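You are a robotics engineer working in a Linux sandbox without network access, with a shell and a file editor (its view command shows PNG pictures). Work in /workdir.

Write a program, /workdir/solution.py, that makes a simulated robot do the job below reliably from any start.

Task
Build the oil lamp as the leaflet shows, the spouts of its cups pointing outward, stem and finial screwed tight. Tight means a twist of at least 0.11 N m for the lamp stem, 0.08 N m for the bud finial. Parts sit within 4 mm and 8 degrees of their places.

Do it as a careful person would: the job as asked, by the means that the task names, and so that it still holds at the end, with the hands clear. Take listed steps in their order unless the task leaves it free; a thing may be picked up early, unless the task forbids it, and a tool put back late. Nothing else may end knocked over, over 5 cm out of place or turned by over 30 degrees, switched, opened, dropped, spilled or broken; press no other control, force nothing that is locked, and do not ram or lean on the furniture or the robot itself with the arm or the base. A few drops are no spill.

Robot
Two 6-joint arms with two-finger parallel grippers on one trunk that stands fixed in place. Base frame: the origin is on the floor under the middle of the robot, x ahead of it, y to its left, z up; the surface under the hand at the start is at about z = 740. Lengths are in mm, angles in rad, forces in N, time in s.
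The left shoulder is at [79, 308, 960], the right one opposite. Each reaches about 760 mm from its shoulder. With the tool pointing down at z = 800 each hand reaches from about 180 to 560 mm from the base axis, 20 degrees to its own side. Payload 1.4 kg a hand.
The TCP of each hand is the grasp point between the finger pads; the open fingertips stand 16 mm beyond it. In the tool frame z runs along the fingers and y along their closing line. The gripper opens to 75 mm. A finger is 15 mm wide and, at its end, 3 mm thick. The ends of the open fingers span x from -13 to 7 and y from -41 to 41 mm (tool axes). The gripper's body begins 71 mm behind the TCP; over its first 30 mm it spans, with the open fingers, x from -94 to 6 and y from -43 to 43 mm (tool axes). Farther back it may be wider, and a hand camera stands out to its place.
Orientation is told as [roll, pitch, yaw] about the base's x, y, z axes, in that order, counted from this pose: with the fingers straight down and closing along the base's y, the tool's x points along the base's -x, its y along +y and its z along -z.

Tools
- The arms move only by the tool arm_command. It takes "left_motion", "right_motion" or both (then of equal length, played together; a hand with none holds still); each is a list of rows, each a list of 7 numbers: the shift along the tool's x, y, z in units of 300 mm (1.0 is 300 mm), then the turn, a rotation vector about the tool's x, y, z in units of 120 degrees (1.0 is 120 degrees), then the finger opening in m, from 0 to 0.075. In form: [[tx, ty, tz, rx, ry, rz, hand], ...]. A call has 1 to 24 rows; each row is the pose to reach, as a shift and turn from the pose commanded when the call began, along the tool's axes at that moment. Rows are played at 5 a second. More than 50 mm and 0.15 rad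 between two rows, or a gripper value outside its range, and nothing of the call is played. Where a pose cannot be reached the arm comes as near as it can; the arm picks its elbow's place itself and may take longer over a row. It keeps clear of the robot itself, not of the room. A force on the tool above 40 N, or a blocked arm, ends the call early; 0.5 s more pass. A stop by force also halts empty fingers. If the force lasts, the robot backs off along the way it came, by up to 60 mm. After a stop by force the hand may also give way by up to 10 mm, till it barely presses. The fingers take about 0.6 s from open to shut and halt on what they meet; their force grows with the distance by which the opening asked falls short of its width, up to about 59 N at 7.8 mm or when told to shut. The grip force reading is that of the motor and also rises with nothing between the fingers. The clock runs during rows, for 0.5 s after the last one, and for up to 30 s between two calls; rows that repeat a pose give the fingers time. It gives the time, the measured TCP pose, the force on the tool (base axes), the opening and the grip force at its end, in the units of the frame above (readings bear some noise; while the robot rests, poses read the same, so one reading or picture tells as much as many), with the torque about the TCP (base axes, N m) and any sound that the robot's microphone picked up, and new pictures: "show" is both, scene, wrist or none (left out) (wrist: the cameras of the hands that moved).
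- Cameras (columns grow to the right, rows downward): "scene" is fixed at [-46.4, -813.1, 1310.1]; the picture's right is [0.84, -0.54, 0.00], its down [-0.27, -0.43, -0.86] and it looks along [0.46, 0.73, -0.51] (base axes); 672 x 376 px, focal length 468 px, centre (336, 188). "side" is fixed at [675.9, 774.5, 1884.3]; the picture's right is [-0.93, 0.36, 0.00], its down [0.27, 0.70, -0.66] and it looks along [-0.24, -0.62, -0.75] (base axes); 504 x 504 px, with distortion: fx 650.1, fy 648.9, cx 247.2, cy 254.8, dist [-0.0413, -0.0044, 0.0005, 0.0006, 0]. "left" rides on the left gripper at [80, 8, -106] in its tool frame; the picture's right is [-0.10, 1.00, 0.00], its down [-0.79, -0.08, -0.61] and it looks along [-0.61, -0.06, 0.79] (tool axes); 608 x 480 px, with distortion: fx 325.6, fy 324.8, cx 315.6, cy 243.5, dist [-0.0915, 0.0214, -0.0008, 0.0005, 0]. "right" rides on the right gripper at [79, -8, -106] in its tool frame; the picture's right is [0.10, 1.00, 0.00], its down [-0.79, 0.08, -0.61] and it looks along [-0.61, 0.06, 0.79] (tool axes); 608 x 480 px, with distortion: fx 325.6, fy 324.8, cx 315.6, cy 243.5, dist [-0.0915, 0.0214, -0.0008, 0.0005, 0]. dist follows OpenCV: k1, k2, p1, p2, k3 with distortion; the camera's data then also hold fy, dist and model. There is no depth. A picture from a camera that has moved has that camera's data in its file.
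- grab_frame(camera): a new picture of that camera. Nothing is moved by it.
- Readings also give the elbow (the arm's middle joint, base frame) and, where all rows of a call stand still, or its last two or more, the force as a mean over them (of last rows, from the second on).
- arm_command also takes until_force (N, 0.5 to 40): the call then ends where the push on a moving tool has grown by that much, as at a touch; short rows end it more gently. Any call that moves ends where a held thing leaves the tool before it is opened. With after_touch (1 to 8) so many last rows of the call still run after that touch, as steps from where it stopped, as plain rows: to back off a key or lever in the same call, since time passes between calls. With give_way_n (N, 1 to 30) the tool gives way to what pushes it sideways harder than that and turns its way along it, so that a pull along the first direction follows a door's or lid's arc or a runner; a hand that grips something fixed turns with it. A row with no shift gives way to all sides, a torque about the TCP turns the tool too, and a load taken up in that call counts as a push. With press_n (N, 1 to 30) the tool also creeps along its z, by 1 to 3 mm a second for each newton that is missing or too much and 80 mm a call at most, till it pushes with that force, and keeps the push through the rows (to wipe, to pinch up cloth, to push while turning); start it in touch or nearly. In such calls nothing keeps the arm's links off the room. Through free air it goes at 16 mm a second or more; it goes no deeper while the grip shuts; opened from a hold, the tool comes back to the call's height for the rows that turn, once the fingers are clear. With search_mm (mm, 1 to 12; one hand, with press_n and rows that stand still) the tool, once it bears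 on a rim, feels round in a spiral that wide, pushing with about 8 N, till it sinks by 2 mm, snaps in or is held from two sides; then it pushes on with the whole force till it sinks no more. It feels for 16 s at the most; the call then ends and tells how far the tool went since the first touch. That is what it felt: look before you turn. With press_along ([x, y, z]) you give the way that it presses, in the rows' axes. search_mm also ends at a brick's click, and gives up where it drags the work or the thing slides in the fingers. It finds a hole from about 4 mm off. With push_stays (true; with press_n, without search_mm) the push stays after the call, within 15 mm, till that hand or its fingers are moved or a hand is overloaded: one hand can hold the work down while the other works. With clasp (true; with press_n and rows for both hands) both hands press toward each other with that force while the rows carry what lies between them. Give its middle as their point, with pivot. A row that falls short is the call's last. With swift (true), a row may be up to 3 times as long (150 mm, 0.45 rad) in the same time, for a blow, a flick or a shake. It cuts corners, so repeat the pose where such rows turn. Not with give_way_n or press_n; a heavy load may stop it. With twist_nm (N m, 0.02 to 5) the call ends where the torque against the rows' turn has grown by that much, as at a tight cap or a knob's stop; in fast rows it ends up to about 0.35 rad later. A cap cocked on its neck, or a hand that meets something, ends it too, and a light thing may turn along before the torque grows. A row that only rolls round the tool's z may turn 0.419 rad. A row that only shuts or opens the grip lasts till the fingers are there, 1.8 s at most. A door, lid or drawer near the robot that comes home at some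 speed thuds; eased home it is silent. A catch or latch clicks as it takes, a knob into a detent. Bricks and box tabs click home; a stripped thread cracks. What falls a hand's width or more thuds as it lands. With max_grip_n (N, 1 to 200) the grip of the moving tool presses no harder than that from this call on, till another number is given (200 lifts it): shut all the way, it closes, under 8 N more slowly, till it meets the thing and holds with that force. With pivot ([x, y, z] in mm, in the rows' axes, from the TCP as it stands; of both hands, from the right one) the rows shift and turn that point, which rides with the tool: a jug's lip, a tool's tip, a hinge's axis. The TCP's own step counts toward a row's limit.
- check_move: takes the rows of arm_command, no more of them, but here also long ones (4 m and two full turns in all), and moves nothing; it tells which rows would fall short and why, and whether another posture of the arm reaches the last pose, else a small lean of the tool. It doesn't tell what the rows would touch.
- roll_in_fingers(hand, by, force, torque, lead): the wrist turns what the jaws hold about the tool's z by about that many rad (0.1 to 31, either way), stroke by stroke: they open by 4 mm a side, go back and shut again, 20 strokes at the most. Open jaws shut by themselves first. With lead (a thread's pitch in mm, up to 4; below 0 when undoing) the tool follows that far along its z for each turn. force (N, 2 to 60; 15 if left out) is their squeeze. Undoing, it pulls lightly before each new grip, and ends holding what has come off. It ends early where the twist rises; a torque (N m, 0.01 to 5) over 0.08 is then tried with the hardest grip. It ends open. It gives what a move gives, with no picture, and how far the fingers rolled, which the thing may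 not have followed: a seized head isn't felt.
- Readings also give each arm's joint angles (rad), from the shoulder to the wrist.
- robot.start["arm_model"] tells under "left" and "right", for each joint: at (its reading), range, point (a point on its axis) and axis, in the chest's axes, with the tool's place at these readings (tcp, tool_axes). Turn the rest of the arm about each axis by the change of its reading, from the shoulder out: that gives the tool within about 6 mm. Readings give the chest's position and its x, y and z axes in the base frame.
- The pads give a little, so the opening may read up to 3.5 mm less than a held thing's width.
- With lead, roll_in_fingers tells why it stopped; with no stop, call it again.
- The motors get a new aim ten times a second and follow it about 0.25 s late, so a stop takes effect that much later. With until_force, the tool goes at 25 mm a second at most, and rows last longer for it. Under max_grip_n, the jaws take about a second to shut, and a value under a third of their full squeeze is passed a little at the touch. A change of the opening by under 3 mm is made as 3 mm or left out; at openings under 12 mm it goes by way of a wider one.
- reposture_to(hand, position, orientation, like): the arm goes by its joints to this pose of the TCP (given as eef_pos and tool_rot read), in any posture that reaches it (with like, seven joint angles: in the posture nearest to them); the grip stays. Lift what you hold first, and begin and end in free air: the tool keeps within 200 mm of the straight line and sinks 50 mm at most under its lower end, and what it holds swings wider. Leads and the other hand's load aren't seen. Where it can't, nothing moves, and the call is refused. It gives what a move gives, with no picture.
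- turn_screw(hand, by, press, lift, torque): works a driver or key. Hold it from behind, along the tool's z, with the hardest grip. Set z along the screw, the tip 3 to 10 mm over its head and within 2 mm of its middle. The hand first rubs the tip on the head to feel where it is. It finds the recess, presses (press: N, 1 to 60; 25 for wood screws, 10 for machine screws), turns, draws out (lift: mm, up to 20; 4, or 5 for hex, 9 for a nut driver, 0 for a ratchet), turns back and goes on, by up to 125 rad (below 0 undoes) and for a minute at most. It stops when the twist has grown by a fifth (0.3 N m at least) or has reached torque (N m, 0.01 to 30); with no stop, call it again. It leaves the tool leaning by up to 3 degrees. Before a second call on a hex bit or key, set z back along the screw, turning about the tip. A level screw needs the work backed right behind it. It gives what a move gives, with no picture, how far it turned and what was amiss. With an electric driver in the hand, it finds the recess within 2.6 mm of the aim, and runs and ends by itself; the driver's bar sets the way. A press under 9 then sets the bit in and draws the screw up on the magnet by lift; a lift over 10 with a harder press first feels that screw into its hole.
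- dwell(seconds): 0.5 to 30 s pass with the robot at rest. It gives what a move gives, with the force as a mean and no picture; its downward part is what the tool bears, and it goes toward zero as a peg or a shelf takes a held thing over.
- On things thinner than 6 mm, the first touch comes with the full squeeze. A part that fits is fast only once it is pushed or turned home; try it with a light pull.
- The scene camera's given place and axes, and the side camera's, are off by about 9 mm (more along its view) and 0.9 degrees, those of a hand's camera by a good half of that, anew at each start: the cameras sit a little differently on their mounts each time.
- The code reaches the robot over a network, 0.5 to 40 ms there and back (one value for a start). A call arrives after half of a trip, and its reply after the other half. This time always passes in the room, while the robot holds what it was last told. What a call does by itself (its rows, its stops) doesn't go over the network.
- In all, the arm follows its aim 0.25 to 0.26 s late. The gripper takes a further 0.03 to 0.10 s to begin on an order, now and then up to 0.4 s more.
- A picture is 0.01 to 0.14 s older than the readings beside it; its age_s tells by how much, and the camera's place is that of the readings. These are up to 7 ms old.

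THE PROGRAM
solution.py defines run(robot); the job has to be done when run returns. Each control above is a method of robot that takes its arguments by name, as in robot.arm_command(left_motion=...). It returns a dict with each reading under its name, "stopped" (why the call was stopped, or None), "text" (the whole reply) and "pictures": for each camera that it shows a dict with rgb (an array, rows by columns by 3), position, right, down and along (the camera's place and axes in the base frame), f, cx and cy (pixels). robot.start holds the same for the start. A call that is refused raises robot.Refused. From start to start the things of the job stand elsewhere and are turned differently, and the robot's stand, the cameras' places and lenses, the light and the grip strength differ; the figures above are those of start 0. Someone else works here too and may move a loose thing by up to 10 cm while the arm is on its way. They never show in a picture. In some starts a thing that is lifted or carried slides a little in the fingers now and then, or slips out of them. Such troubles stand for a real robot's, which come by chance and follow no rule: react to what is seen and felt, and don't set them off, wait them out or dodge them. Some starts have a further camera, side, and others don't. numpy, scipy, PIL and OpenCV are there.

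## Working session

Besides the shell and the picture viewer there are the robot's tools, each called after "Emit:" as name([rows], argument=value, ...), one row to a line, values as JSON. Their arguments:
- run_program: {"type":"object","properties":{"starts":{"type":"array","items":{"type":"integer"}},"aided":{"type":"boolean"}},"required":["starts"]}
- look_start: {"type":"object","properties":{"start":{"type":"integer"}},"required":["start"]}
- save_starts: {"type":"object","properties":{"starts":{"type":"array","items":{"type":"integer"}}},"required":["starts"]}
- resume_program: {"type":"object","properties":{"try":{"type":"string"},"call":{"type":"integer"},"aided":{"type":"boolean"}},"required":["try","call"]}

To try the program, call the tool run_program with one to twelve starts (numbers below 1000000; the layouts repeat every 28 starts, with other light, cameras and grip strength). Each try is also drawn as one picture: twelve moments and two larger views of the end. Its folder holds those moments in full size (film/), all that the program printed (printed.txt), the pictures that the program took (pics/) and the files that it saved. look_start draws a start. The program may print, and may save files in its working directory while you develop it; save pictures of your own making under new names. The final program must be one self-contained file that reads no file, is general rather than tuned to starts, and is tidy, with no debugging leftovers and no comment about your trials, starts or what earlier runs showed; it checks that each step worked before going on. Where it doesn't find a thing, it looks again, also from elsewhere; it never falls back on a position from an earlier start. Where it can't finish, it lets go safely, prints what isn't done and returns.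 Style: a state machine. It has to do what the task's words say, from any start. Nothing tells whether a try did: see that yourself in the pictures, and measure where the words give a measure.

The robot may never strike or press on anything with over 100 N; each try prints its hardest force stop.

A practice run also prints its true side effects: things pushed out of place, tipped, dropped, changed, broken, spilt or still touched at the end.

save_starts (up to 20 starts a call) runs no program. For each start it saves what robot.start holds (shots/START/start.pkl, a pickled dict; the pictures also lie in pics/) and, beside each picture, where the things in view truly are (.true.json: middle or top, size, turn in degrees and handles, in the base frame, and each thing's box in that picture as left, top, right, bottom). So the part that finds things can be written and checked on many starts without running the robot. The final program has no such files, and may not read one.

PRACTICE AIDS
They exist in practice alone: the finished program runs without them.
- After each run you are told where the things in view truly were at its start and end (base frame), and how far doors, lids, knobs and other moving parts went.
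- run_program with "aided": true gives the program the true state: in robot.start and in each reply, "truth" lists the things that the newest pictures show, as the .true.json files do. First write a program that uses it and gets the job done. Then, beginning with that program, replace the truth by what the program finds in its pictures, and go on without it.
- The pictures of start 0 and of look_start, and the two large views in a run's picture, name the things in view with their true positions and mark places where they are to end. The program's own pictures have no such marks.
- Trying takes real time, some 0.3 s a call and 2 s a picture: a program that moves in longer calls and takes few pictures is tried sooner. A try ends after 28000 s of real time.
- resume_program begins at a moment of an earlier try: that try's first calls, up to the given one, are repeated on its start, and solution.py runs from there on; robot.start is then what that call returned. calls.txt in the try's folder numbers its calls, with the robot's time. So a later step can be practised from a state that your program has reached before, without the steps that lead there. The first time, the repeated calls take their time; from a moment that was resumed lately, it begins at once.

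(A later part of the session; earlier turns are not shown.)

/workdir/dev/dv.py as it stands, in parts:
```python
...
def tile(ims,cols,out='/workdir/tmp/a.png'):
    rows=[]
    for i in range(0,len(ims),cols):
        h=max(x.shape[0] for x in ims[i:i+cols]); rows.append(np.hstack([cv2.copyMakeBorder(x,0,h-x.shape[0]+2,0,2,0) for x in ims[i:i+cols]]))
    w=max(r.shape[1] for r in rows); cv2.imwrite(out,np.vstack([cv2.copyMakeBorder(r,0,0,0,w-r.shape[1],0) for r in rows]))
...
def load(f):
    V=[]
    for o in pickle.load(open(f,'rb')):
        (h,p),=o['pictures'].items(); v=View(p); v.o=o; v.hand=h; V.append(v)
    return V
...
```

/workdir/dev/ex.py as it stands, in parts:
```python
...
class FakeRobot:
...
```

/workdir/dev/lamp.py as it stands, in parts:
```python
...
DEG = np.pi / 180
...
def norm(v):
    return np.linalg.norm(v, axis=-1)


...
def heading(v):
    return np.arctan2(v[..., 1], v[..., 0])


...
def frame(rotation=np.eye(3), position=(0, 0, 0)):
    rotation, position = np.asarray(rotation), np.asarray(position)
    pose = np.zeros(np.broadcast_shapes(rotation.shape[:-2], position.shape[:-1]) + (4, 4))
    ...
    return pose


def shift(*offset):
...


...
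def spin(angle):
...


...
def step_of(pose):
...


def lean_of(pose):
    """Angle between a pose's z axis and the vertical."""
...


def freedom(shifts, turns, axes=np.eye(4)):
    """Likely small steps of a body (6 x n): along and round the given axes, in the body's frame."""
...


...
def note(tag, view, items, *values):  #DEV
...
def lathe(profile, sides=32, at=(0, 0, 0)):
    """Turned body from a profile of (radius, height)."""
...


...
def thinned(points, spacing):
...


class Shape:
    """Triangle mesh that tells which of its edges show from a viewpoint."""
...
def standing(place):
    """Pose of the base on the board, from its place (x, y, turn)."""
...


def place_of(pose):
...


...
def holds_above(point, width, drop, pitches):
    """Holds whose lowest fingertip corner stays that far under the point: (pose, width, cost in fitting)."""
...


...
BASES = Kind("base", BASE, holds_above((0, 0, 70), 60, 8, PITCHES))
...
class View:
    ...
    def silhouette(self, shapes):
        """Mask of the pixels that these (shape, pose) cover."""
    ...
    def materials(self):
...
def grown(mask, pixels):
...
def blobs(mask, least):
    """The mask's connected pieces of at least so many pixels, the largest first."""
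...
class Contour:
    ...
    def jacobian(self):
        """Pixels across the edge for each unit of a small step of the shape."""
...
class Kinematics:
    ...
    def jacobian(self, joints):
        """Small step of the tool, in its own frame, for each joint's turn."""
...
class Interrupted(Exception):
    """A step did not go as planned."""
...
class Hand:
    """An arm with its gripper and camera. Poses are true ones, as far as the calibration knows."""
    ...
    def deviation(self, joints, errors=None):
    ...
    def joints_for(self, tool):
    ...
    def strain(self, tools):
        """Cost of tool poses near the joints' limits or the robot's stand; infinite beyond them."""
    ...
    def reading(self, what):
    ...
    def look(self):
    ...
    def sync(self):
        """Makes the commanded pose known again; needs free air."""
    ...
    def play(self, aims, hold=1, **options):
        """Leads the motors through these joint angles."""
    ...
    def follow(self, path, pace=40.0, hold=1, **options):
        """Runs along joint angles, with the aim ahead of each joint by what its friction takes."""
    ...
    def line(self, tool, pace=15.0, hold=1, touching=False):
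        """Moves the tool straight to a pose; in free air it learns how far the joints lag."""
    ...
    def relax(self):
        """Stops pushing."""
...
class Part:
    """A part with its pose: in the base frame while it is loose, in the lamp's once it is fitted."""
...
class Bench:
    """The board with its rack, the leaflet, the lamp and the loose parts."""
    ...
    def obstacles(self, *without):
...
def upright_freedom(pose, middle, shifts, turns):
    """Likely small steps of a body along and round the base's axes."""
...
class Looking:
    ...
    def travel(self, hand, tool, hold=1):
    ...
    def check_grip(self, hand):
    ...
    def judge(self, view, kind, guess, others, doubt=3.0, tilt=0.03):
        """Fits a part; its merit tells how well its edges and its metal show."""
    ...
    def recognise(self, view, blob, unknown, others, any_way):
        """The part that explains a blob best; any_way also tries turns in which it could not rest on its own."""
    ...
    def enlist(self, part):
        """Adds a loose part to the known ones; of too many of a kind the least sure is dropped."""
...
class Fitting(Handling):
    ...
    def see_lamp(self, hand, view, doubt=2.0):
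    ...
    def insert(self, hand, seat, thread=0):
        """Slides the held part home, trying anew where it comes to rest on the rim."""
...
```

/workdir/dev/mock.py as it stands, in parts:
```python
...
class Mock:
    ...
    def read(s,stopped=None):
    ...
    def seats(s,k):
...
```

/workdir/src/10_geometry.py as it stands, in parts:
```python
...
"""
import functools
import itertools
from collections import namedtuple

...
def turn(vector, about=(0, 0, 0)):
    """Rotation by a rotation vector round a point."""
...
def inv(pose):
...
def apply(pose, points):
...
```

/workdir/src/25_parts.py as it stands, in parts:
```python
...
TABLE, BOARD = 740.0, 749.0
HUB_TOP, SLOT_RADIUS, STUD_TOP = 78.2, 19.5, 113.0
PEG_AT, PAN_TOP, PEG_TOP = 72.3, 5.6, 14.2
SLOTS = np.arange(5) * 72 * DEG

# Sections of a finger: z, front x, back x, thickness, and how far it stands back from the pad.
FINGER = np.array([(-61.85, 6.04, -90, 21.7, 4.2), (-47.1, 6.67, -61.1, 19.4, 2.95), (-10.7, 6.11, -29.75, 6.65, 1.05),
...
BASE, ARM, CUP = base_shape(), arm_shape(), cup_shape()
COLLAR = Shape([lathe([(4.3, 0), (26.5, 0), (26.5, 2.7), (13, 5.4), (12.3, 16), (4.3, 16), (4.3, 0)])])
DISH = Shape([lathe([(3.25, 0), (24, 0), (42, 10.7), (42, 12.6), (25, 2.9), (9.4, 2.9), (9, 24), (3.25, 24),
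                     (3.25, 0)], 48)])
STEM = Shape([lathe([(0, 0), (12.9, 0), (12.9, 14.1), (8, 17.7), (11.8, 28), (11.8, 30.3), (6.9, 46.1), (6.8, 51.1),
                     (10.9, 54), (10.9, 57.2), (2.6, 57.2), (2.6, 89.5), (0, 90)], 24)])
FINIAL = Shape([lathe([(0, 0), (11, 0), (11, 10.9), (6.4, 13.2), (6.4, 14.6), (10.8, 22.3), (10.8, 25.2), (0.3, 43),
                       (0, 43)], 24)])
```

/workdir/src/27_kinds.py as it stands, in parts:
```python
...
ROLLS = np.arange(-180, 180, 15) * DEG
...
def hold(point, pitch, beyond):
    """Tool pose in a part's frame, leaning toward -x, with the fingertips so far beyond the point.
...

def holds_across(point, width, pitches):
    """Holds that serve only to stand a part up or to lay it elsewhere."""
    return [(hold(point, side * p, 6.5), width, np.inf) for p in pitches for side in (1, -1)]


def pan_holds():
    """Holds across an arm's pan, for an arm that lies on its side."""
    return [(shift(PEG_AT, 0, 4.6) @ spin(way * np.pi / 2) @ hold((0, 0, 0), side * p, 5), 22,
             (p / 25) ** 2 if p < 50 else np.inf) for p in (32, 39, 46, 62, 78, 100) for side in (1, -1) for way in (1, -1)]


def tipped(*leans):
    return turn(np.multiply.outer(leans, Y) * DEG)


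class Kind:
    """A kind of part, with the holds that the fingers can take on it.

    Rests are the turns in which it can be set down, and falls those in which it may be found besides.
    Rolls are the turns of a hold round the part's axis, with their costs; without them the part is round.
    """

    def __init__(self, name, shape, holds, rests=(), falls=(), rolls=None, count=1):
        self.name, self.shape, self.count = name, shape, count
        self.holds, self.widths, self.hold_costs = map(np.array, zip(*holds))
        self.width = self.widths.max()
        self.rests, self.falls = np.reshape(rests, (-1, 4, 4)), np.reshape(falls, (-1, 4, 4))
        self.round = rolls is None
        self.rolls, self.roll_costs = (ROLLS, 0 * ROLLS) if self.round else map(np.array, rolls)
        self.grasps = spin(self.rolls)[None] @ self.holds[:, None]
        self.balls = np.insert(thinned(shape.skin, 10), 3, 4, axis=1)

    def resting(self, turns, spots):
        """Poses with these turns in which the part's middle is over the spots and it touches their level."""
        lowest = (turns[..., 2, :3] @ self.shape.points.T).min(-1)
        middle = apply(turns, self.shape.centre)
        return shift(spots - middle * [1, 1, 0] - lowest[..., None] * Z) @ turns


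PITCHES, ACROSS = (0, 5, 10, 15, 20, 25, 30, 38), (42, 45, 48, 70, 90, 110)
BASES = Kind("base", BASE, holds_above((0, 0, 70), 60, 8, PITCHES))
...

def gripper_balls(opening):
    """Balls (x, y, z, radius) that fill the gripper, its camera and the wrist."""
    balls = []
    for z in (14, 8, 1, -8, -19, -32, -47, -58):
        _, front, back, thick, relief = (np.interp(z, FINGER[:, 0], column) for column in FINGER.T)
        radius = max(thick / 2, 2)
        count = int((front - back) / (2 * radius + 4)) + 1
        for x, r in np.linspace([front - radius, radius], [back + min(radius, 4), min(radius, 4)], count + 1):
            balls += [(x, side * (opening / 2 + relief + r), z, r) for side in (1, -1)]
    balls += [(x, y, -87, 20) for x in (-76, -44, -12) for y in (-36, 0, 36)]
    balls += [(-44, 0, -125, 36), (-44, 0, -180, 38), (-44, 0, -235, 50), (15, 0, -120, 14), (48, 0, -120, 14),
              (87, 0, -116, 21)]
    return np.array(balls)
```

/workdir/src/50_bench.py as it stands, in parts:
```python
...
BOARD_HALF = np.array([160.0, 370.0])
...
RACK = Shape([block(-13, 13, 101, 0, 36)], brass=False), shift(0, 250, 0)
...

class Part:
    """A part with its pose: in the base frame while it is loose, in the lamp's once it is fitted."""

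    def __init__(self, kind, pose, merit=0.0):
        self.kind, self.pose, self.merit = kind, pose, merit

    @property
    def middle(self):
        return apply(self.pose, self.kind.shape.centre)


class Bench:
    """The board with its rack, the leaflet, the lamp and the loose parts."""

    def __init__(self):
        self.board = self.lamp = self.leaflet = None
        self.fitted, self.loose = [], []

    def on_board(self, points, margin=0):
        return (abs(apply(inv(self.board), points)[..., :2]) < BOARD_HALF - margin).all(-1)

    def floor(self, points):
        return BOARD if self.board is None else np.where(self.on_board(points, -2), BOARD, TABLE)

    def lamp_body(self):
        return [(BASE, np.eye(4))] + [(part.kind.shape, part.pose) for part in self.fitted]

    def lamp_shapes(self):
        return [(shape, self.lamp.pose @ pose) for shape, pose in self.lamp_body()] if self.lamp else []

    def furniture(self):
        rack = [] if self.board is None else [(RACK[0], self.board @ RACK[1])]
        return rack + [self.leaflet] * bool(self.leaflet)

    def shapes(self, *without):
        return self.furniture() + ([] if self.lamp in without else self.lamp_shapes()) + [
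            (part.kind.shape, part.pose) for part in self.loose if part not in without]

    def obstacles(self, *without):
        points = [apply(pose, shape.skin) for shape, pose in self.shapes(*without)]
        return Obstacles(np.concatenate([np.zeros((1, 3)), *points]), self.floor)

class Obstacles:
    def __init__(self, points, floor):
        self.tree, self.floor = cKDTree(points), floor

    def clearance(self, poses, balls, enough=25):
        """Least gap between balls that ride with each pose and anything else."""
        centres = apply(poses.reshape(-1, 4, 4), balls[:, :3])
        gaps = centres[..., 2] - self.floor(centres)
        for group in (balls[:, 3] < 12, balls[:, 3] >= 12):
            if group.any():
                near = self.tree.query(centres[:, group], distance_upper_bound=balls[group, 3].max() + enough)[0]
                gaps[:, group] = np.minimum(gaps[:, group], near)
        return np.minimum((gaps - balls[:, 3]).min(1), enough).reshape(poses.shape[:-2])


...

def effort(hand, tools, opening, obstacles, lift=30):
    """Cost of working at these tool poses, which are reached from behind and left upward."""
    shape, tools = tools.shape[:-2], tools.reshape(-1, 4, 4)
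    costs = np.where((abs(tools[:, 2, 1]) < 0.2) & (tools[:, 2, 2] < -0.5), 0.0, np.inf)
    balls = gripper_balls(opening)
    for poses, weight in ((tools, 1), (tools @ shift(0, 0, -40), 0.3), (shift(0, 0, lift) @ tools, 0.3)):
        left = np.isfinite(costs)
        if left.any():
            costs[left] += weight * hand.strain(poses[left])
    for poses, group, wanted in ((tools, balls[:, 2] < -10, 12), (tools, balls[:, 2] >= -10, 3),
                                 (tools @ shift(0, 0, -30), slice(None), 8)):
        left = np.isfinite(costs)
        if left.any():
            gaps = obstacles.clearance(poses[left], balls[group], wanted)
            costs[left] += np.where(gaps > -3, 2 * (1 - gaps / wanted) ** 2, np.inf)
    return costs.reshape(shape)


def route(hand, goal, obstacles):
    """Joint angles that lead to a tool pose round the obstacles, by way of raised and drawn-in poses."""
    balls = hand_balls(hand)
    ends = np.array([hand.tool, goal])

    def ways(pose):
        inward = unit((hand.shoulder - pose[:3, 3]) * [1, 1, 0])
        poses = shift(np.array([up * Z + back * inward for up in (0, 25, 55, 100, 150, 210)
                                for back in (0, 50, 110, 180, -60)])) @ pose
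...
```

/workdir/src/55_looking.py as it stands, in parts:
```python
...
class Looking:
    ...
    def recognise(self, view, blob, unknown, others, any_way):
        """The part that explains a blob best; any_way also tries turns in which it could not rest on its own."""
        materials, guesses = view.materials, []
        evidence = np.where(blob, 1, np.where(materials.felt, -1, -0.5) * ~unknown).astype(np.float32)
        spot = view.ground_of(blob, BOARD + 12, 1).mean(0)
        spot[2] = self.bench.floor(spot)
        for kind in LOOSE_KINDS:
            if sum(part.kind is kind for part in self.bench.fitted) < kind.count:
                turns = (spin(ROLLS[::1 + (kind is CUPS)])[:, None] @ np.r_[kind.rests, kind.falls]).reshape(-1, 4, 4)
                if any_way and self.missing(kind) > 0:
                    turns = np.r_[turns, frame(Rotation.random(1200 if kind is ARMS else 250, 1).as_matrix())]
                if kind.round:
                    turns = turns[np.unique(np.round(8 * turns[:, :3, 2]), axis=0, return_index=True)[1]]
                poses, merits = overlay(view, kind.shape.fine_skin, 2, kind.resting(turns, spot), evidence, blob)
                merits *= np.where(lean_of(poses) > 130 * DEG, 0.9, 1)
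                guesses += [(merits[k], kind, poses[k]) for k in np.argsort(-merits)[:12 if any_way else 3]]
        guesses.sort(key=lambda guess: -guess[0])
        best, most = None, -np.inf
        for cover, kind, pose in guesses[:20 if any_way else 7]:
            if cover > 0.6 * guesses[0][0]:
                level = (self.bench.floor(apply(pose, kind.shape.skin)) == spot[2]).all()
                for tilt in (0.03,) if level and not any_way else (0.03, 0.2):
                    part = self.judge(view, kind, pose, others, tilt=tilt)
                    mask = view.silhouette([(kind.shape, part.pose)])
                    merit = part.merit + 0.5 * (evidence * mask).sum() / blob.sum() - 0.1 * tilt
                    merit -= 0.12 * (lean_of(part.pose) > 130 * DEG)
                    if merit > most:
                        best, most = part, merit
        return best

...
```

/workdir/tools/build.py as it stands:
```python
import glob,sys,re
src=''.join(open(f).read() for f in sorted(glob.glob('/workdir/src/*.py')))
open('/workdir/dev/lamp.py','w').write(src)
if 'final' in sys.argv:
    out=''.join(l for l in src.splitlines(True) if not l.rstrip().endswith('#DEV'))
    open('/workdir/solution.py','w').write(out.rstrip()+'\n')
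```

View /workdir/start0/pics/000_side.png

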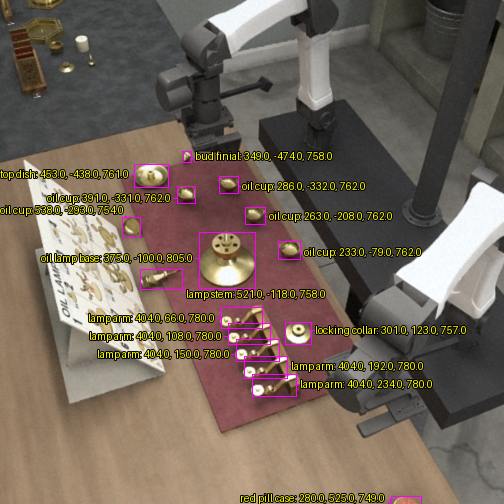

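```bash
cd /workdir; python tools/build.py; cat > tmp/reach.py <<'E'
import sys; sys.path.insert(0,'/workdir/dev')
from ex import *
st=pickle.load(open('/workdir/shots/0/start.pkl','rb')); R=FakeRobot(st); H=[Hand(R,'left'),Hand(R,'right')]
print(H[0].kinematics.range, H[0].kinematics.wrist, H[0].kinematics.links)
rolls=np.arange(-180,180,5)*DEG
for d in (330,360,400,440,470,506,553,613):
    b=Bench(); b.lamp=Part(BASES,standing(np.array([60+d*np.cos(.6),300-d*np.sin(.6),0]))); ob=b.obstacles(); h=H[0]; o=f'{d}: '
    for name,z,pt,drop,hov in (('stem',102.8,29,10,34),('fin',184,17,13,33),('dish',160,18,11,57)):
        o+=name+' '
        for p in (0,8,16,24,32,42):
            G=holds_above((0,0,pt),22,drop,[p])[0][0]; T=b.lamp.pose@shift(0,0,z)@spin(rolls)@G
            g=h.strain(T)<1.0; g2=h.strain(shift(0,0,hov)@T)<1.0
            o+=f"{g.sum()*5}{'' if g2.any() else '*'} "
    o+='arm '
    for p in (0,10,20,30,38,46):
        G=holds_above((5.5,0,6),8,4.5,[p])[0][0]; T=b.lamp.pose@spin(rolls)@shift(19.5,0,78.2)@G
        o+=f"{(h.strain(T)<1).sum()*5}/{(h.strain(shift(0,0,40)@T)<1).sum()*5} "
    print(o)
E
python tmp/reach.py
```

```text
[[-2.58  3.02]
 [-1.54  2.06]
 [ 0.03  3.05]
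 [-1.54  1.54]
 [ 0.03  3.11]
 [-2.06  2.06]] [ -43.94    0.03 -166.26] [264.03 252.23  74.02]
330: stem 245 235 225 215 205 195 fin 245 235 230 220 205 195 dish 245 235 225 215 205 195 arm 255/255 245/245 230/230 215/215 205/205 195/195 
360: stem 245 235 225 220 210 195 fin 245 235 230 220 205 185 dish 245 235 230 220 210 195 arm 255/255 245/245 230/230 215/215 205/205 195/195 
400: stem 245 235 230 220 210 195 fin 245 235 225 205 190 180 dish 245 235 230 220 200 185 arm 250/250 240/240 230/230 220/220 205/205 195/195 
440: stem 245 235 230 220 205 190 fin 90* 215* 185 175 175 170 dish 160* 235* 215 195 185 175 arm 245/200 240/240 230/230 220/220 210/205 200/195 
470: stem 160 235 230 205 190 180 fin 10* 0* 145 155 160 160 dish 65* 170* 175 175 170 165 arm 150/120 240/240 230/230 220/200 205/190 195/185 
506: stem 45* 0* 165 165 165 165 fin 0* 0* 0* 115 135 145 dish 0* 0* 80* 135 145 155 arm 80/50 115/0 210/165 190/175 185/170 175/170 
553: stem 0* 0* 0* 75 115 135 fin 0* 0* 0* 0* 80 115 dish 0* 0* 0* 0* 95 125 arm 0/0 0/0 0/0 115/95 135/125 145/135 
613: stem 0* 0* 0* 0* 0* 85 fin 0* 0* 0* 0* 0* 45* dish 0* 0* 0* 0* 0* 65* arm 0/0 0/0 0/0 0/0 50/0 95/85 
```

```bash
cd /workdir; cp -r src tmp/src_before_sm; python - <<'E'
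import re
p='src/27_kinds.py'; s=open(p).read()
a=s.index('def holds_across'); b=s.index('def gripper_balls')
s=s[:a]+'''def holds_across(point, width, pitches):
    """Holds on a part that lies on its side; the steeper ones serve only to lay it elsewhere."""
    return [(hold(point, side * p, 6.5), width, 1.5 if p < 50 else np.inf) for p in pitches for side in (1, -1)]


def pan_holds():
    """Holds across an arm's pan, for an arm that lies on its side."""
    return [(shift(PEG_AT, 0, 4.6) @ spin(way * np.pi / 2) @ hold((0, 0, 0), side * p, 5), 22, 2.5 if p < 50 else np.inf)
            for p in (32, 39, 46, 62, 78, 100) for side in (1, -1) for way in (1, -1)]


def tipped(*leans):
    return turn(np.multiply.outer(leans, Y) * DEG)


class Kind:
    """A kind of part: its seats on the lamp, how it may lie, and the holds that the fingers can take on it.

    From the mouth of its seat the part's tip sinks by depth, of which thread is screwed.
    Rests are the turns in which it can be set down, and falls those in which it may be found besides.
    Rolls are the turns of a hold round the part's axis, with their costs; without them the part is round.
    """

    def __init__(self, name, shape, holds, seats=(), depth=0, thread=0, tip=(0, 0, 0), rests=(), falls=(), rolls=None):
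        self.name, self.shape = name, shape
        self.seats, self.rests, self.falls = (np.reshape(poses, (-1, 4, 4)) for poses in (seats, rests, falls))
        self.count, self.depth, self.thread, self.tip = len(self.seats), depth, thread, np.array(tip, float)
        self.holds, self.widths, self.hold_costs = map(np.array, zip(*holds))
        self.round = rolls is None
        self.rolls, self.roll_costs = (ROLLS, 0 * ROLLS) if self.round else map(np.array, rolls)
        self.grasps = spin(self.rolls)[None] @ self.holds[:, None]
        self.balls = np.insert(thinned(shape.skin, 10), 3, 4, axis=1)

    def resting(self, turns, spots):
        """Poses with these turns in which the part's middle is over the spots and it touches their level."""
        lowest = (turns[..., 2, :3] @ self.shape.points.T).min(-1)
        middle = apply(turns, self.shape.centre)
        return shift(spots - middle * [1, 1, 0] - lowest[..., None] * Z) @ turns


PITCHES, STEEP, ACROSS = (0, 5, 10, 15, 20, 25, 30, 38), (0, 8, 16, 24, 32, 42), (40, 44, 48, 70, 90, 110)
BASES = Kind("base", BASE, holds_above((0, 0, 70), 60, 8, PITCHES + (46,)))
ARMS = Kind("arm", ARM, holds_above((5.5, 0, 6), 8.2, 4.5, PITCHES + (46,)) + pan_holds(),
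            spin(SLOTS) @ shift(SLOT_RADIUS, 0, HUB_TOP), 16, tip=(0, 0, -16),
            rests=tipped(-2.5) @ turn(np.outer([1, -1], X) * 78.5 * DEG), falls=tipped(-10), rolls=([0.0], [0.0]))
COLLARS = Kind("collar", COLLAR, holds_above((0, 0, 14), 25, 7.5, PITCHES + (-15, -30, 46)), shift(0, 0, 86.8), 26.2,
               rests=tipped(0), falls=tipped(180))
STEMS = Kind("stem", STEM, holds_above((0, 0, 29), 23.6, 10, STEEP) + holds_across((0, 0, 29), 23.6, ACROSS),
             shift(0, 0, 102.8), 10.2, 3, rests=tipped(0, 92.7))
CUPS = Kind("cup", CUP,
            holds_above((0, 0, 24), 42, 11, PITCHES + (-15, -30, -38)) + holds_across((0, 0, 23), 42, (48, 65, 90)),
            ARMS.seats @ ON_PEG, 8.6, rests=tipped(0, 62),
            falls=[*tipped(62) @ spin(np.array([-45, 45, -100, 100, 180]) * DEG), *tipped(180)],
            rolls=(ROLLS, 0.3 * np.sin(ROLLS) ** 2 + 8 * np.sin(ROLLS) ** 8))
DISHES = Kind("dish", DISH, holds_above((0, 0, 18), 18.3, 11, PITCHES + (-15, -30, 46)), shift(0, 0, 160), 32.8,
              rests=tipped(0), falls=tipped(165))
FINIALS = Kind("finial", FINIAL, holds_above((0, 0, 17), 22, 13, STEEP) + holds_across((0, 0, 21), 22, ACROSS),
               shift(0, 0, 184), 8.8, 3, rests=tipped(0, 90))
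LEAFLET_ORDER = (ARMS, COLLARS, STEMS, CUPS, DISHES, FINIALS)


'''+s[b:]
s=s.replace('def gripper_balls','@functools.lru_cache(64)\ndef gripper_balls')
open(p,'w').write(s)
p='src/25_parts.py'; s=open(p).read()
s=s.replace("SLOTS = np.arange(5) * 72 * DEG\n","SLOTS = np.arange(5) * 72 * DEG\nON_PEG = shift(PEG_AT, 0, PAN_TOP)\n")
s=s.replace('''                       (0, 43)], 24)])
''','''                       (0, 43)], 24)])
# The room that the finished lamp takes above its foot, however it is turned.
CROWN = Shape([lathe([(12, 54), (75, 54), (103, 80), (120, 111), (71, 111), (71, 92), (26, 92), (13, 103), (13, 160),
                      (42, 172), (9, 184), (0, 193)])])
''')
open(p,'w').write(s)
for p in ('src/55_looking.py','dev/mock.py','dev/ex.py'):
    s=open(p).read().replace('LOOSE_KINDS','LEAFLET_ORDER'); open(p,'w').write(s)

p='src/50_bench.py'; s=open(p).read()
a=s.index('class Part:'); b=s.index('class Obstacles')
s=s[:a]+'''class Part:
    """A part with its pose: in the base frame while it is loose, in the lamp's once it has a seat."""

    def __init__(self, kind, pose, merit=0.0):
        self.kind, self.pose, self.merit = kind, pose, merit
        self.seat, self.tight = None, False

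    @property
    def middle(self):
        return apply(self.pose, self.kind.shape.centre)


class Bench:
    """The board with its rack, the leaflet, the lamp and the loose parts."""

    def __init__(self):
        self.board = self.lamp = self.leaflet = None
        self.fitted, self.loose = [], []

    def turned(self, angle):
        """The bench as it would be with the lamp turned."""
        other = copy.copy(self)
        other.lamp = Part(BASES, self.lamp.pose @ spin(angle))
        return other

    def on_board(self, points, margin=0):
        return (abs(apply(inv(self.board), points)[..., :2]) < BOARD_HALF - margin).all(-1)

    def floor(self, points):
        return BOARD if self.board is None else np.where(self.on_board(points, -2), BOARD, TABLE)

    def pose_of(self, part):
        return self.lamp.pose @ part.pose if part in self.fitted else part.pose

    def fitted_of(self, kind):
        return {part.seat: part for part in self.fitted if part.kind is kind}

    def free_seats(self, kind):
        return [seat for seat in range(kind.count) if seat not in self.fitted_of(kind)]

    def bearer(self, kind, seat):
        """The arm that bears a cup's seat."""
        return self.fitted_of(ARMS).get(seat) if kind is CUPS else None

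    def seat_pose(self, kind, seat):
        arm = self.bearer(kind, seat)
        return self.lamp.pose @ (arm.pose @ ON_PEG if arm else kind.seats[seat])

    def lamp_body(self, *without):
        return [(BASE, np.eye(4))] + [(part.kind.shape, part.pose) for part in self.fitted if part not in without]

    def lamp_shapes(self, *without):
        shown = self.lamp and self.lamp not in without
        return [(shape, self.lamp.pose @ pose) for shape, pose in self.lamp_body(*without)] if shown else []

    def furniture(self):
        rack = [] if self.board is None else [(RACK[0], self.board @ RACK[1])]
        return rack + [self.leaflet] * bool(self.leaflet)

    def shapes(self, *without):
        return self.furniture() + self.lamp_shapes(*without) + [
            (part.kind.shape, part.pose) for part in self.loose if part not in without]

    def obstacles(self, *without, crown=False):
        shapes = self.shapes(*without) + ([(CROWN, self.lamp.pose)] if crown else [])
        return Obstacles(np.concatenate([np.zeros((1, 3)), *(apply(pose, shape.skin) for shape, pose in shapes)]), self.floor)


'''+s[b:]
a=s.index('def effort'); b=s.index('def route')
s=s[:a]+'''def effort(hand, tools, openings, obstacles, lift=30):
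    """Cost of working at these tool poses, which are reached from behind and left upward."""
    shape = tools.shape[:-2]
    tools, openings = tools.reshape(-1, 4, 4), np.broadcast_to(np.minimum(openings, OPEN), shape).ravel()
    slant = abs(tools[:, 2, 1])
    costs = np.where((slant < 0.45) & (tools[:, 2, 2] < -0.5), (slant / 0.2) ** 2, np.inf)
    for poses, weight in ((tools, 1), (tools @ shift(0, 0, -40), 0.3), (shift(0, 0, lift) @ tools, 0.3)):
        left = np.isfinite(costs)
        if left.any():
            costs[left] += weight * hand.strain(poses[left])
    for opening in np.unique(openings):
        balls = gripper_balls(opening)
        for poses, group, wanted in ((tools, balls[:, 2] >= -10, 3), (tools, balls[:, 2] < -10, 12),
                                     (tools @ shift(0, 0, -30), slice(None), 8)):
            left = np.isfinite(costs) & (openings == opening)
            if left.any():
                gaps = obstacles.clearance(poses[left], balls[group], wanted)
                costs[left] += np.where(gaps > -3, 2 * (1 - gaps / wanted) ** 2, np.inf)
    return costs.reshape(shape)


'''+s[b:]
open(p,'w').write(s)
p='src/10_geometry.py'; s=open(p).read()
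s=s.replace("import functools\nimport itertools\n","import copy\nimport functools\n"); open(p,'w').write(s)
E
grep -n itertools src/*.py; grep -n "stopped\|left the tool" -r runs/029_start27/*.txt | head -5; ls runs | tail -12
```

```text
runs/029_start27/printed.txt:22:lamp.Stopped: stopped in row 6 (left hand): the held thing left the tool; the commanded pose is now the measured one
030_start0
030_start12
030_start18
030_start19
030_start5
030_start7
031_start0
031_start18
032_start0
032_start12
032_start18
032_start5
```

```bash
cd /workdir; cat > src/60_handling.py <<'E'


# ---------------------------------------------------------------------------------------------
# Picking up and setting down
# ---------------------------------------------------------------------------------------------

PLAY = 14.0
DETOUR = 2.0
PLAIN = 0.55

Grasp = namedtuple("Grasp", "cost hand part pose width")


class Handling(Looking):
    """Takes parts up, and lays them elsewhere till a hand can hold them as their fitting needs."""

    def neighbours(self, part):
        """Shapes that may hide some of a loose or held part."""
        return self.bench.lamp_shapes() + [(other.kind.shape, other.pose) for other in self.bench.loose
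                                           if other is not part and norm(other.middle - part.middle) < 110]

    def examine(self, view, part):
        """Looks closely at a loose part, which may have been mistaken or moved; gives what lies there."""
        others = self.bench.shapes(part)
        found = self.judge(view, part.kind, part.pose, others, 6)
        note("examine", view, [(part.kind.shape, found.pose)], part.kind.name, found.merit, step_of(inv(part.pose) @ found.pose))  #DEV
        self.bench.loose.remove(part)
        if found.merit < PLAIN:
            unknown = view.materials.hidden | grown(view.silhouette(others), 3)
            expected = view.silhouette([(part.kind.shape, part.pose)])
            metal = grown(grown(view.materials.metal & ~unknown, -1), 1)
            pieces = [blob for blob in blobs(metal, 60) if (blob & expected).any()]
            other = pieces and self.recognise(view, np.any(pieces, 0), unknown, others, True)
            if other: note("anew", view, [(other.kind.shape, other.pose)], other.kind.name, other.merit, other.middle, lean_of(other.pose) / DEG)  #DEV
            if other and other.merit > found.merit + 0.04:
                found = other
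        if found.merit < SEEN:
            raise Interrupted(f"the {part.kind.name} is not where it was")
        self.enlist(found)
        return found

    def refind(self, view, part):
        """Corrects the pose of a part that is about to be gripped."""
        if part not in self.bench.loose:
            return self.see_lamp(view, 3)
        modes = upright_freedom(part.pose, part.kind.shape.centre, 1.5, [0.015, 0.015, 0.03])
        found = fit(view, part.kind.shape, part.pose, modes, self.neighbours(part), 2)
        note("refind", view, [(part.kind.shape, found.pose)], part.kind.name, found.score, found.count, step_of(inv(part.pose) @ found.pose))  #DEV
        if found.score < SEEN - 0.05:
            raise Interrupted(f"the {part.kind.name} is not where it was")
        part.pose = found.pose

    def tool_for(self, grasp, back=0):
        return self.bench.pose_of(grasp.part) @ grasp.pose @ shift(0, 0, -back)

    def approach(self, grasp):
        """Brings the open fingers to just before a part, and gives the view from there."""
        grasp.hand.asked = min(grasp.width + PLAY + 12, OPEN)
        self.travel(grasp.hand, self.tool_for(grasp, 42), hold=2)
        return grasp.hand.look()

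    def close_on(self, grasp):
        hand = grasp.hand
        hand.asked = min(grasp.width + PLAY, OPEN)
        hand.line(self.tool_for(grasp, 18), 12, hold=2)
        self.refind(hand.look(), grasp.part)
        hand.line(self.tool_for(grasp, 8), 5)
        hand.line(self.tool_for(grasp), 4, touching=True)
        note("at grasp", None, [], step_of(inv(self.tool_for(grasp)) @ hand.tool), hand.reading("contact_force"))  #DEV
        self.shut(grasp)

    def shut(self, grasp):
        opening = grasp.hand.grip(0)
        note("grip", None, [], opening)  #DEV
        if not grasp.width - 5 < opening < grasp.width + 9:
            raise Interrupted(f"the fingers missed the {grasp.part.kind.name}")

    def lift(self, grasp):
        """Takes up what the fingers have closed on, and looks how it sits in them."""
        hand, part = grasp.hand, grasp.part
        held = inv(hand.tool) @ part.pose
        hand.part, hand.width, hand.held = part, grasp.width, shift(0, -apply(held, grasp.pose[:3, 3])[1], 0) @ held
        self.bench.loose.remove(part)
        hand.line(shift(0, 0, max(32, part.kind.depth + 8)) @ hand.tool, 8, hold=2)
        self.check_grip(hand)
        self.see_held(hand.look())

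    def see_held(self, view):
        """Finds how the part sits in the fingers, even if it has slid."""
        hand = view.hand
        part, shape = hand.part, hand.part.kind.shape
        part.pose, pad = view.tool @ hand.held, inv(hand.held) @ shift(0, 0, 8)
        others = self.neighbours(part)
        found = fit(view, shape, part.pose, freedom([1.5, 0.7, 1.5], [0.02, 0.04, 0.03], pad), others, 2)
        wide = fit(view, shape, part.pose, freedom([4, 1, 4], [0.04, 0.2, 0.06], pad), others, 3)
        found = wide if wide.score > found.score + 0.04 else found
        note("held", view, [(shape, found.pose)], found.score, wide.score, found.count, step_of(inv(part.pose @ pad) @ found.pose @ pad))  #DEV
        hand.held = inv(view.tool) @ found.pose

    def let_go(self, hand):
        """Opens the fingers and draws them back."""
        hand.part = None
        hand.grip(max(hand.asked, hand.reading("opening") + PLAY + 2))
        hand.sync()
        hand.line(hand.tool @ shift(0, 0, -42), 10, hold=2)

    def pick_efforts(self, part, obstacles):
        """Cost of each hand, hold and roll for taking up a part."""
        kind = part.kind
        tools, openings = part.pose @ kind.grasps, kind.widths[:, None] + PLAY
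        return np.array([effort(hand, tools, openings, obstacles) for hand in self.hands]) + kind.roll_costs

    def fitting_efforts(self, kind, bench):
        """Cost of each hand, hold and roll for bringing a part to the best of the free seats."""
        seats = np.array([bench.seat_pose(kind, seat) for seat in bench.free_seats(kind)])
        tools, obstacles = seats[:, None, None] @ kind.grasps, bench.obstacles()
        costs = np.array([effort(hand, tools, kind.widths[:, None] + PLAY, obstacles, kind.depth + 24).min(0)
                          for hand in self.hands])
        return (costs.min(-1, keepdims=True) if kind.round else costs) + kind.hold_costs[:, None]

    def best_grasp(self, parts, costs):
        """The cheapest of the grasps whose costs are given for each part, hand, hold and roll."""
        which, side, hold, roll = np.unravel_index(costs.argmin(), costs.shape)
        kind = parts[which].kind
        return Grasp(costs.min(), self.hands[side], parts[which], kind.grasps[hold, roll], kind.widths[hold])

    def free_spots(self, kind, obstacles):
        """Places on the board with room for a part."""
        size = norm(kind.shape.points[:, :2] - kind.shape.centre[:2]).max()
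        spots = apply(self.bench.board, np.mgrid[-150:151:10, -360:361:10, :1].reshape(3, -1).T)
        spots = spots[self.bench.on_board(spots, size + 8) & (norm(spots - self.bench.lamp.pose[:3, 3]) > 125 + size)]
        room = obstacles.tree.query(spots + 12 * Z)[0] - size
        return thinned(spots[np.argsort(-room)[:(room > 16).sum()]], 50)

    def crowding(self, kind, poses, obstacles):
        """Cost of resting poses that leave little room round the part."""
        points = apply(poses, kind.balls[::2, :3])
        room = obstacles.tree.query(points, distance_upper_bound=40)[0].min(-1)
        fits = (room > 14) & self.bench.on_board(points, 6).all(-1)
        return np.where(fits, 0.3 * (1 - np.minimum(room, 40) / 40), np.inf)

    def roadmap(self, part, fitting):
        """Values of resting poses and of holds, given what each hand and hold costs in fitting the part.

        Gives the poses (spot, rest, direction), the cost that is left from each, and the cost that is
        left for each hand and hold where the part is set down at least once more.
        """
        kind, obstacles = part.kind, self.bench.obstacles(part, crown=True)
        rests = kind.rests[:1] if kind is CUPS else kind.rests
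        poses = kind.resting(DIRECTIONS[None] @ rests[:, None], self.free_spots(kind, obstacles)[:, None, None])
        costs = np.stack([effort(hand, poses[..., None, :, :] @ kind.holds, kind.widths + PLAY, obstacles)
                          for hand in self.hands], -2)
        if kind is not ARMS:
            costs[:, 0] = costs[:, 0].min(1, keepdims=True)
        crowding = self.crowding(kind, poses, obstacles)
        onward = np.full(fitting.shape, np.inf)
        for _ in range(4):
            left = crowding + (costs + np.minimum(fitting, onward)).min((-1, -2))
            onward = DETOUR + (costs + left[..., None, None]).min((0, 1, 2), initial=np.inf)
        return poses, left, onward

    def set_down(self, hand, fitting):
        """Puts the held part where it serves best for what is still to be done with it."""
        part, kind, obstacles = hand.part, hand.part.kind, self.bench.obstacles()
        poses, left, _ = self.roadmap(part, fitting)
        spots = apply(poses, kind.shape.centre)[..., None, :] * [1, 1, 0] + BOARD * Z
        rolls = np.zeros(1) if kind is ARMS else np.array([0.5, -0.5]) * np.pi - heading(inv(hand.held)[:3, 1])
        as_held = DIRECTIONS[:, None] @ frame((hand.tool @ hand.held)[:3, :3])
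        for turns in (frame(poses[..., None, :3, :3]) @ spin(rolls), as_held):
            poses = kind.resting(turns, spots)
            tools = poses @ inv(hand.held)
            costs = effort(hand, tools, hand.width + PLAY, obstacles) + np.minimum(left, 20)[..., None]
            costs += self.crowding(kind, poses, obstacles) + norm(tools[..., :3, 3] - hand.tool[:3, 3]) / 2000
            if np.isfinite(costs).any():
                break
        else:
            raise Interrupted(f"no room to set the {kind.name} down")
        best = np.unravel_index(costs.argmin(), costs.shape)
        pose = poses[best]
        note("set down", None, [], kind.name, hand.name, pose[:3, 3], lean_of(pose) / DEG, costs[best], left[best[:-1]], len(poses))  #DEV
        self.travel(hand, shift(0, 0, 28) @ tools[best])
        self.see_held(hand.look())
        hand.line(shift(0, 0, -5) @ pose @ inv(hand.held), 5, hold=2, touching=True)
        self.check_grip(hand)
        part.pose = hand.tool @ hand.held
        note("down", None, [], step_of(inv(pose) @ part.pose), hand.reading("contact_force"))  #DEV
        self.bench.loose.append(part)
        self.let_go(hand)
        self.examine(hand.look(), part)
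E
cat > src/70_fitting.py <<'E'


# ---------------------------------------------------------------------------------------------
# Fitting a held part to the lamp
# ---------------------------------------------------------------------------------------------

STICK = np.array([0.007, 0.026, 0.016, 0.0125, 0.011, 0.0125])


class Fitting(Handling):
    """Lines a held part up with its seat by sight and lowers it; turns the lamp and its screws."""

    def see_fitted(self, view, part, others=()):
        """Measures a part on the lamp; gives the fit, and its pose in the frame of its seat."""
        kind, bench = part.kind, self.bench
        seat = bench.seat_pose(kind, part.seat)
        modes = freedom([0.6, 0.6, 1 + kind.thread / 2], [0.015, 0.025, 0.03])
        found = fit(view, kind.shape, seat @ shift(0, 0, kind.thread / 2), modes, [*bench.lamp_shapes(part), *others], 2)
        note("fitted", view, [(kind.shape, found.pose)], kind.name, part.seat, found.score, found.count, step_of(inv(seat) @ found.pose))  #DEV
        if found.score > SEEN:
            part.pose = inv(bench.lamp.pose) @ found.pose
        return found, inv(seat) @ found.pose

    def see_seat(self, view, seat, doubt=2.0):
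        hand = view.hand
        self.see_lamp(view, doubt)
        arm = self.bench.bearer(hand.part.kind, seat)
        if arm:
            self.see_fitted(view, arm, [(CUP, view.tool @ hand.held)])

    def sight(self, hand, seat, grip):
        """Looks at lamp and held part, and gives the part's pose in the seat's frame."""
        view, kind = hand.look(), hand.part.kind
        self.see_seat(view, seat)
        modes = freedom([0.6, 0.3, 0.6], [0.01, 0.02, 0.015], inv(grip) @ shift(0, 0, 8))
        found = fit(view, kind.shape, view.tool @ grip, modes, self.bench.lamp_shapes())
        hand.held = inv(view.tool) @ found.pose
        if found.score < SEEN:
            self.see_held(view)
        local = inv(self.bench.seat_pose(kind, seat)) @ view.tool @ hand.held
        note("sight", view, [(kind.shape, view.tool @ hand.held)] + self.bench.lamp_shapes(), self.lamp_score, found.score, step_of(local), hand.reading("contact_force"))  #DEV
        return local

    def over(self, hand, seat, height, roll=0.0):
        """Tool pose that has the held part so high over its seat."""
        return self.bench.seat_pose(hand.part.kind, seat) @ shift(0, 0, height) @ spin(roll) @ inv(hand.held)

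    def best_seat(self, hand):
        """The free seat to which the held part is brought most easily: (cost, seat, roll)."""
        kind, obstacles = hand.part.kind, self.bench.obstacles()
        rolls, choices = ROLLS if kind.round else np.zeros(1), []
        for seat in self.bench.free_seats(kind):
            tools = self.over(hand, seat, 0, rolls)
            costs = effort(hand, tools, hand.width + PLAY, obstacles, kind.depth + 24)
            costs += 0.2 * hand.joints_for(tools)[0][:, 5] ** 2
            choices.append((costs.min(), seat, rolls[costs.argmin()]))
        return min(choices)

    def line_up(self, hand, seat, grip):
        """Nudges the wrist joints till a turn of the shoulder alone would lead the tip into its seat.

        Gives the shoulder's turn that brings the tip to the mouth, and the turn for each further mm.
        """
        kind, rest, extra, last = hand.part.kind, hand.joints, np.zeros(6), np.zeros(6)
        hand.play(rest[None], 0)
        for _ in range(10):
            local = self.sight(hand, seat, grip)
            tool, joints = hand.tool, hand.joints
            tip = apply(tool @ hand.held, kind.tip)
            mouth = apply(self.bench.seat_pose(kind, seat), kind.tip + kind.depth * Z)
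            slides, turns = np.split(hand.kinematics.jacobian(joints + hand.deviation(joints)), 2)
            turns = tool[:3, :3] @ turns
            slides = tool[:3, :3] @ slides + np.cross(turns.T, tip - tool[:3, 3]).T
            twist = 0 if kind.round else -heading(local[:3, 0])
            drop, *wrist = np.linalg.solve(np.r_[slides, turns[2:]][:, [1, 3, 4, 5]], np.r_[mouth - tip, twist])
            miss = norm((slides[:, 3:5] @ wrist[:2])[:2])
            note("  miss", None, [], (slides[:, 3:5] @ wrist[:2])[:2], twist / DEG, tip[2] - mouth[2])  #DEV
            if miss < 0.45 and abs(twist) < 1 * DEG:
                break
            step = np.r_[0, 0, 0, wrist] * (abs(np.r_[0, 0, 0, wrist]) > [1, 1, 1, 0.0013, 0.0013, 0.008])
            extra += 0.002 * ((last * step > 0) & (abs(step) > 0.6 * abs(last))) - 0.001 * (last * step < 0)
            last, goal = step, np.r_[rest[:3], joints[3:]] + step.clip(-0.08, 0.08)
            hand.play(np.array([goal + np.sign(step) * (STICK + extra)] * 2 + [goal]), 0)
        return drop, -1 / slides[2, 1]

    def lower(self, hand, seat, roll):
        """Brings the held part from above onto its seat's mouth, and presses lightly."""
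        depth = hand.part.kind.depth
        self.travel(hand, self.over(hand, seat, depth + 24, roll), hold=2)
        view = hand.look()
        self.see_held(view)
        self.see_seat(view, seat, 5)
        grip = hand.held
        hand.line(self.over(hand, seat, depth + 8, roll), 5)
        drop, rate = self.line_up(hand, seat, grip)
        aims = np.tile(hand.aim, (4, 1))
        aims[:, 1] = hand.joints[1] + np.sign(rate) * np.linspace(0.015, 0.02 + abs(drop + 3 * rate), 4)
        hand.play(aims)
        return grip

    def insert(self, hand, seat, roll):
        """Slides the held part home, trying anew where it comes to rest on the rim."""
        kind = hand.part.kind
        for _ in range(4):
            grip = self.lower(hand, seat, roll)
            hand.line(self.over(hand, seat, kind.thread - 6, roll), 3, touching=True)
            self.check_grip(hand)
            local = self.sight(hand, seat, grip)
            if (apply(local, kind.tip) - kind.tip)[2] < kind.thread + 2.5:
                hand.line(self.over(hand, seat, kind.thread, roll), 3, touching=True)
                return
            hand.line(shift(0, 0, kind.depth + 22 - local[2, 3]) @ hand.tool, 4)
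        raise Interrupted(f"the {kind.name} does not go into its seat")

    def leave(self, hand, part):
        """Lets go of a seated part and looks that it has stayed."""
        self.let_go(hand)
        view = hand.look()
        self.see_lamp(view, 4)
        found, local = self.see_fitted(view, part)
        if found.score < SEEN or norm(local[:3, 3]) > 2.5 + part.kind.thread or lean_of(local) > 6 * DEG:
            self.unseat(view, part)

    def unseat(self, view, part):
        """Takes a part that is off its seat for a loose one again."""
        pose = self.bench.pose_of(part)
        self.bench.fitted.remove(part)
        found = self.judge(view, part.kind, pose @ shift(0, 0, 4), self.bench.lamp_shapes(), 4, 0.15)
        note("unseated", view, [(part.kind.shape, found.pose)], found.merit, step_of(inv(pose) @ found.pose))  #DEV
        if found.merit > SEEN:
            self.enlist(found)
        raise Interrupted(f"the {part.kind.name} does not sit in its place")

    # Turning about the lamp's axis

    def best_stroke(self, handles, angle):
        """The grasp on one of these parts that turns it well toward an angle, and how far it gets."""
        bench, choices = self.bench, []
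        steps = np.linspace(0, angle, int(abs(angle) / (8 * DEG)) + 2)
        turns = bench.lamp.pose @ spin(steps) @ inv(bench.lamp.pose)
        for part in handles:
            tools = turns[:, None, None] @ bench.pose_of(part) @ part.kind.grasps
            obstacles, openings = bench.obstacles(part), part.kind.widths[:, None] + PLAY
            for hand in self.hands:
                reach = np.cumprod(hand.strain(tools) < 0.4, 0)[1:].sum(0)
                costs = effort(hand, tools[0], openings, obstacles) + (lean_of(tools[0] @ DOWN) / (25 * DEG)) ** 2
                costs += np.where(reach > 0, 3 * (len(steps) - 1) / np.maximum(reach, 1), np.inf) + 0.3 * (hand in self.away)
                best = np.unravel_index(costs.argmin(), costs.shape)
                grasp = Grasp(costs[best], hand, part, part.kind.grasps[best], part.kind.widths[best[0]])
                choices.append((grasp, steps[reach[best]]))
        grasp, reach = min(choices, key=lambda choice: choice[0].cost)
        note("stroke", None, [], grasp.part.kind.name, grasp.hand.name, grasp.cost, lean_of(self.tool_for(grasp) @ DOWN) / DEG, angle / DEG, reach / DEG)  #DEV
        if not np.isfinite(grasp.cost):
            raise Interrupted(f"no hand can turn the {grasp.part.kind.name}")
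        return grasp, reach

    def sweep(self, hand, tool, first, last, **options):
        """Leads the tool round the lamp's axis, from one angle to another."""
        lamp = self.bench.lamp.pose
        turns = lamp @ spin(np.linspace(first, last, int(abs(last - first) / 0.09) + 2)[1:]) @ inv(lamp)
        joints, room = hand.joints_for(turns @ tool)
        if room.min() < -0.005:
            raise Interrupted("out of reach")
        hand.follow(joints, **options)

    def turn_lamp(self, angle):
        """Turns the lamp on its foot; by the stem it goes clockwise only."""
        bench = self.bench
        handles = bench.fitted_of(STEMS) or bench.fitted_of(ARMS)
        grasp, angle = self.best_stroke(handles.values() or [bench.lamp], angle)
        hand, before = grasp.hand, bench.lamp.pose
        self.see_lamp(self.approach(grasp), 5)
        self.close_on(grasp)
        tool = hand.tool
        try:
            self.sweep(hand, self.tool_for(grasp), 0, angle + np.sign(angle) * 6 * DEG)
            hand.relax()
        finally:
            bench.lamp.pose = standing(place_of(hand.tool @ inv(tool) @ before))
        note("turned", None, [], heading((inv(before) @ bench.lamp.pose)[:3, 0]) / DEG, hand.reading("moment"), hand.reading("contact_force"))  #DEV
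        self.let_go(hand)
        self.see_turned(hand.look(), 15 * DEG)
        note("lamp", None, [], step_of(inv(before) @ bench.lamp.pose))  #DEV

    def screw(self, part):
        """Turns a seated part clockwise, stroke by stroke, till the whole lamp turns along on the felt."""
        grasp, angle = self.best_stroke([part], -170 * DEG)
        hand, lamp = grasp.hand, self.bench.lamp
        self.see_lamp(self.approach(grasp), 5)
        self.close_on(grasp)
        for _ in range(int((part.kind.thread + 4) * 2 * np.pi / -angle)):
            before = lamp.pose
            self.sweep(hand, shift(0, 0, -2) @ self.tool_for(grasp), 0, angle)
            moment, force = hand.reading("moment"), hand.reading("contact_force")  #DEV
            extra = {k: v for k, v in hand.reply.items() if not k.startswith(("left", "right", "chest")) and k not in ("text", "pictures", "truth", "stopped", "time")}  #DEV
            hand.relax()
            hand.grip(grasp.width + 2 * PLAY)
            view = hand.look()
            self.see_turned(view, SLOTS[1] / 2)
            grip = inv(lamp.pose) @ frame(self.tool_for(grasp)[:3, :3])
            height = self.see_fitted(view, part)[1][2, 3]
            turned = heading((inv(before) @ lamp.pose)[:3, 0])
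            part.pose = part.kind.seats[0] @ shift(0, 0, height) @ spin(heading((inv(lamp.pose) @ before)[:3, 0])) @ frame(
                (inv(part.kind.seats[0]) @ part.pose)[:3, :3]) if False else part.pose
            note("screwed", None, [], height, step_of(inv(before) @ lamp.pose), moment, force, extra)  #DEV
        raise Interrupted(f"the {part.kind.name} does not get tight")
E
```

```text
(no output)
```

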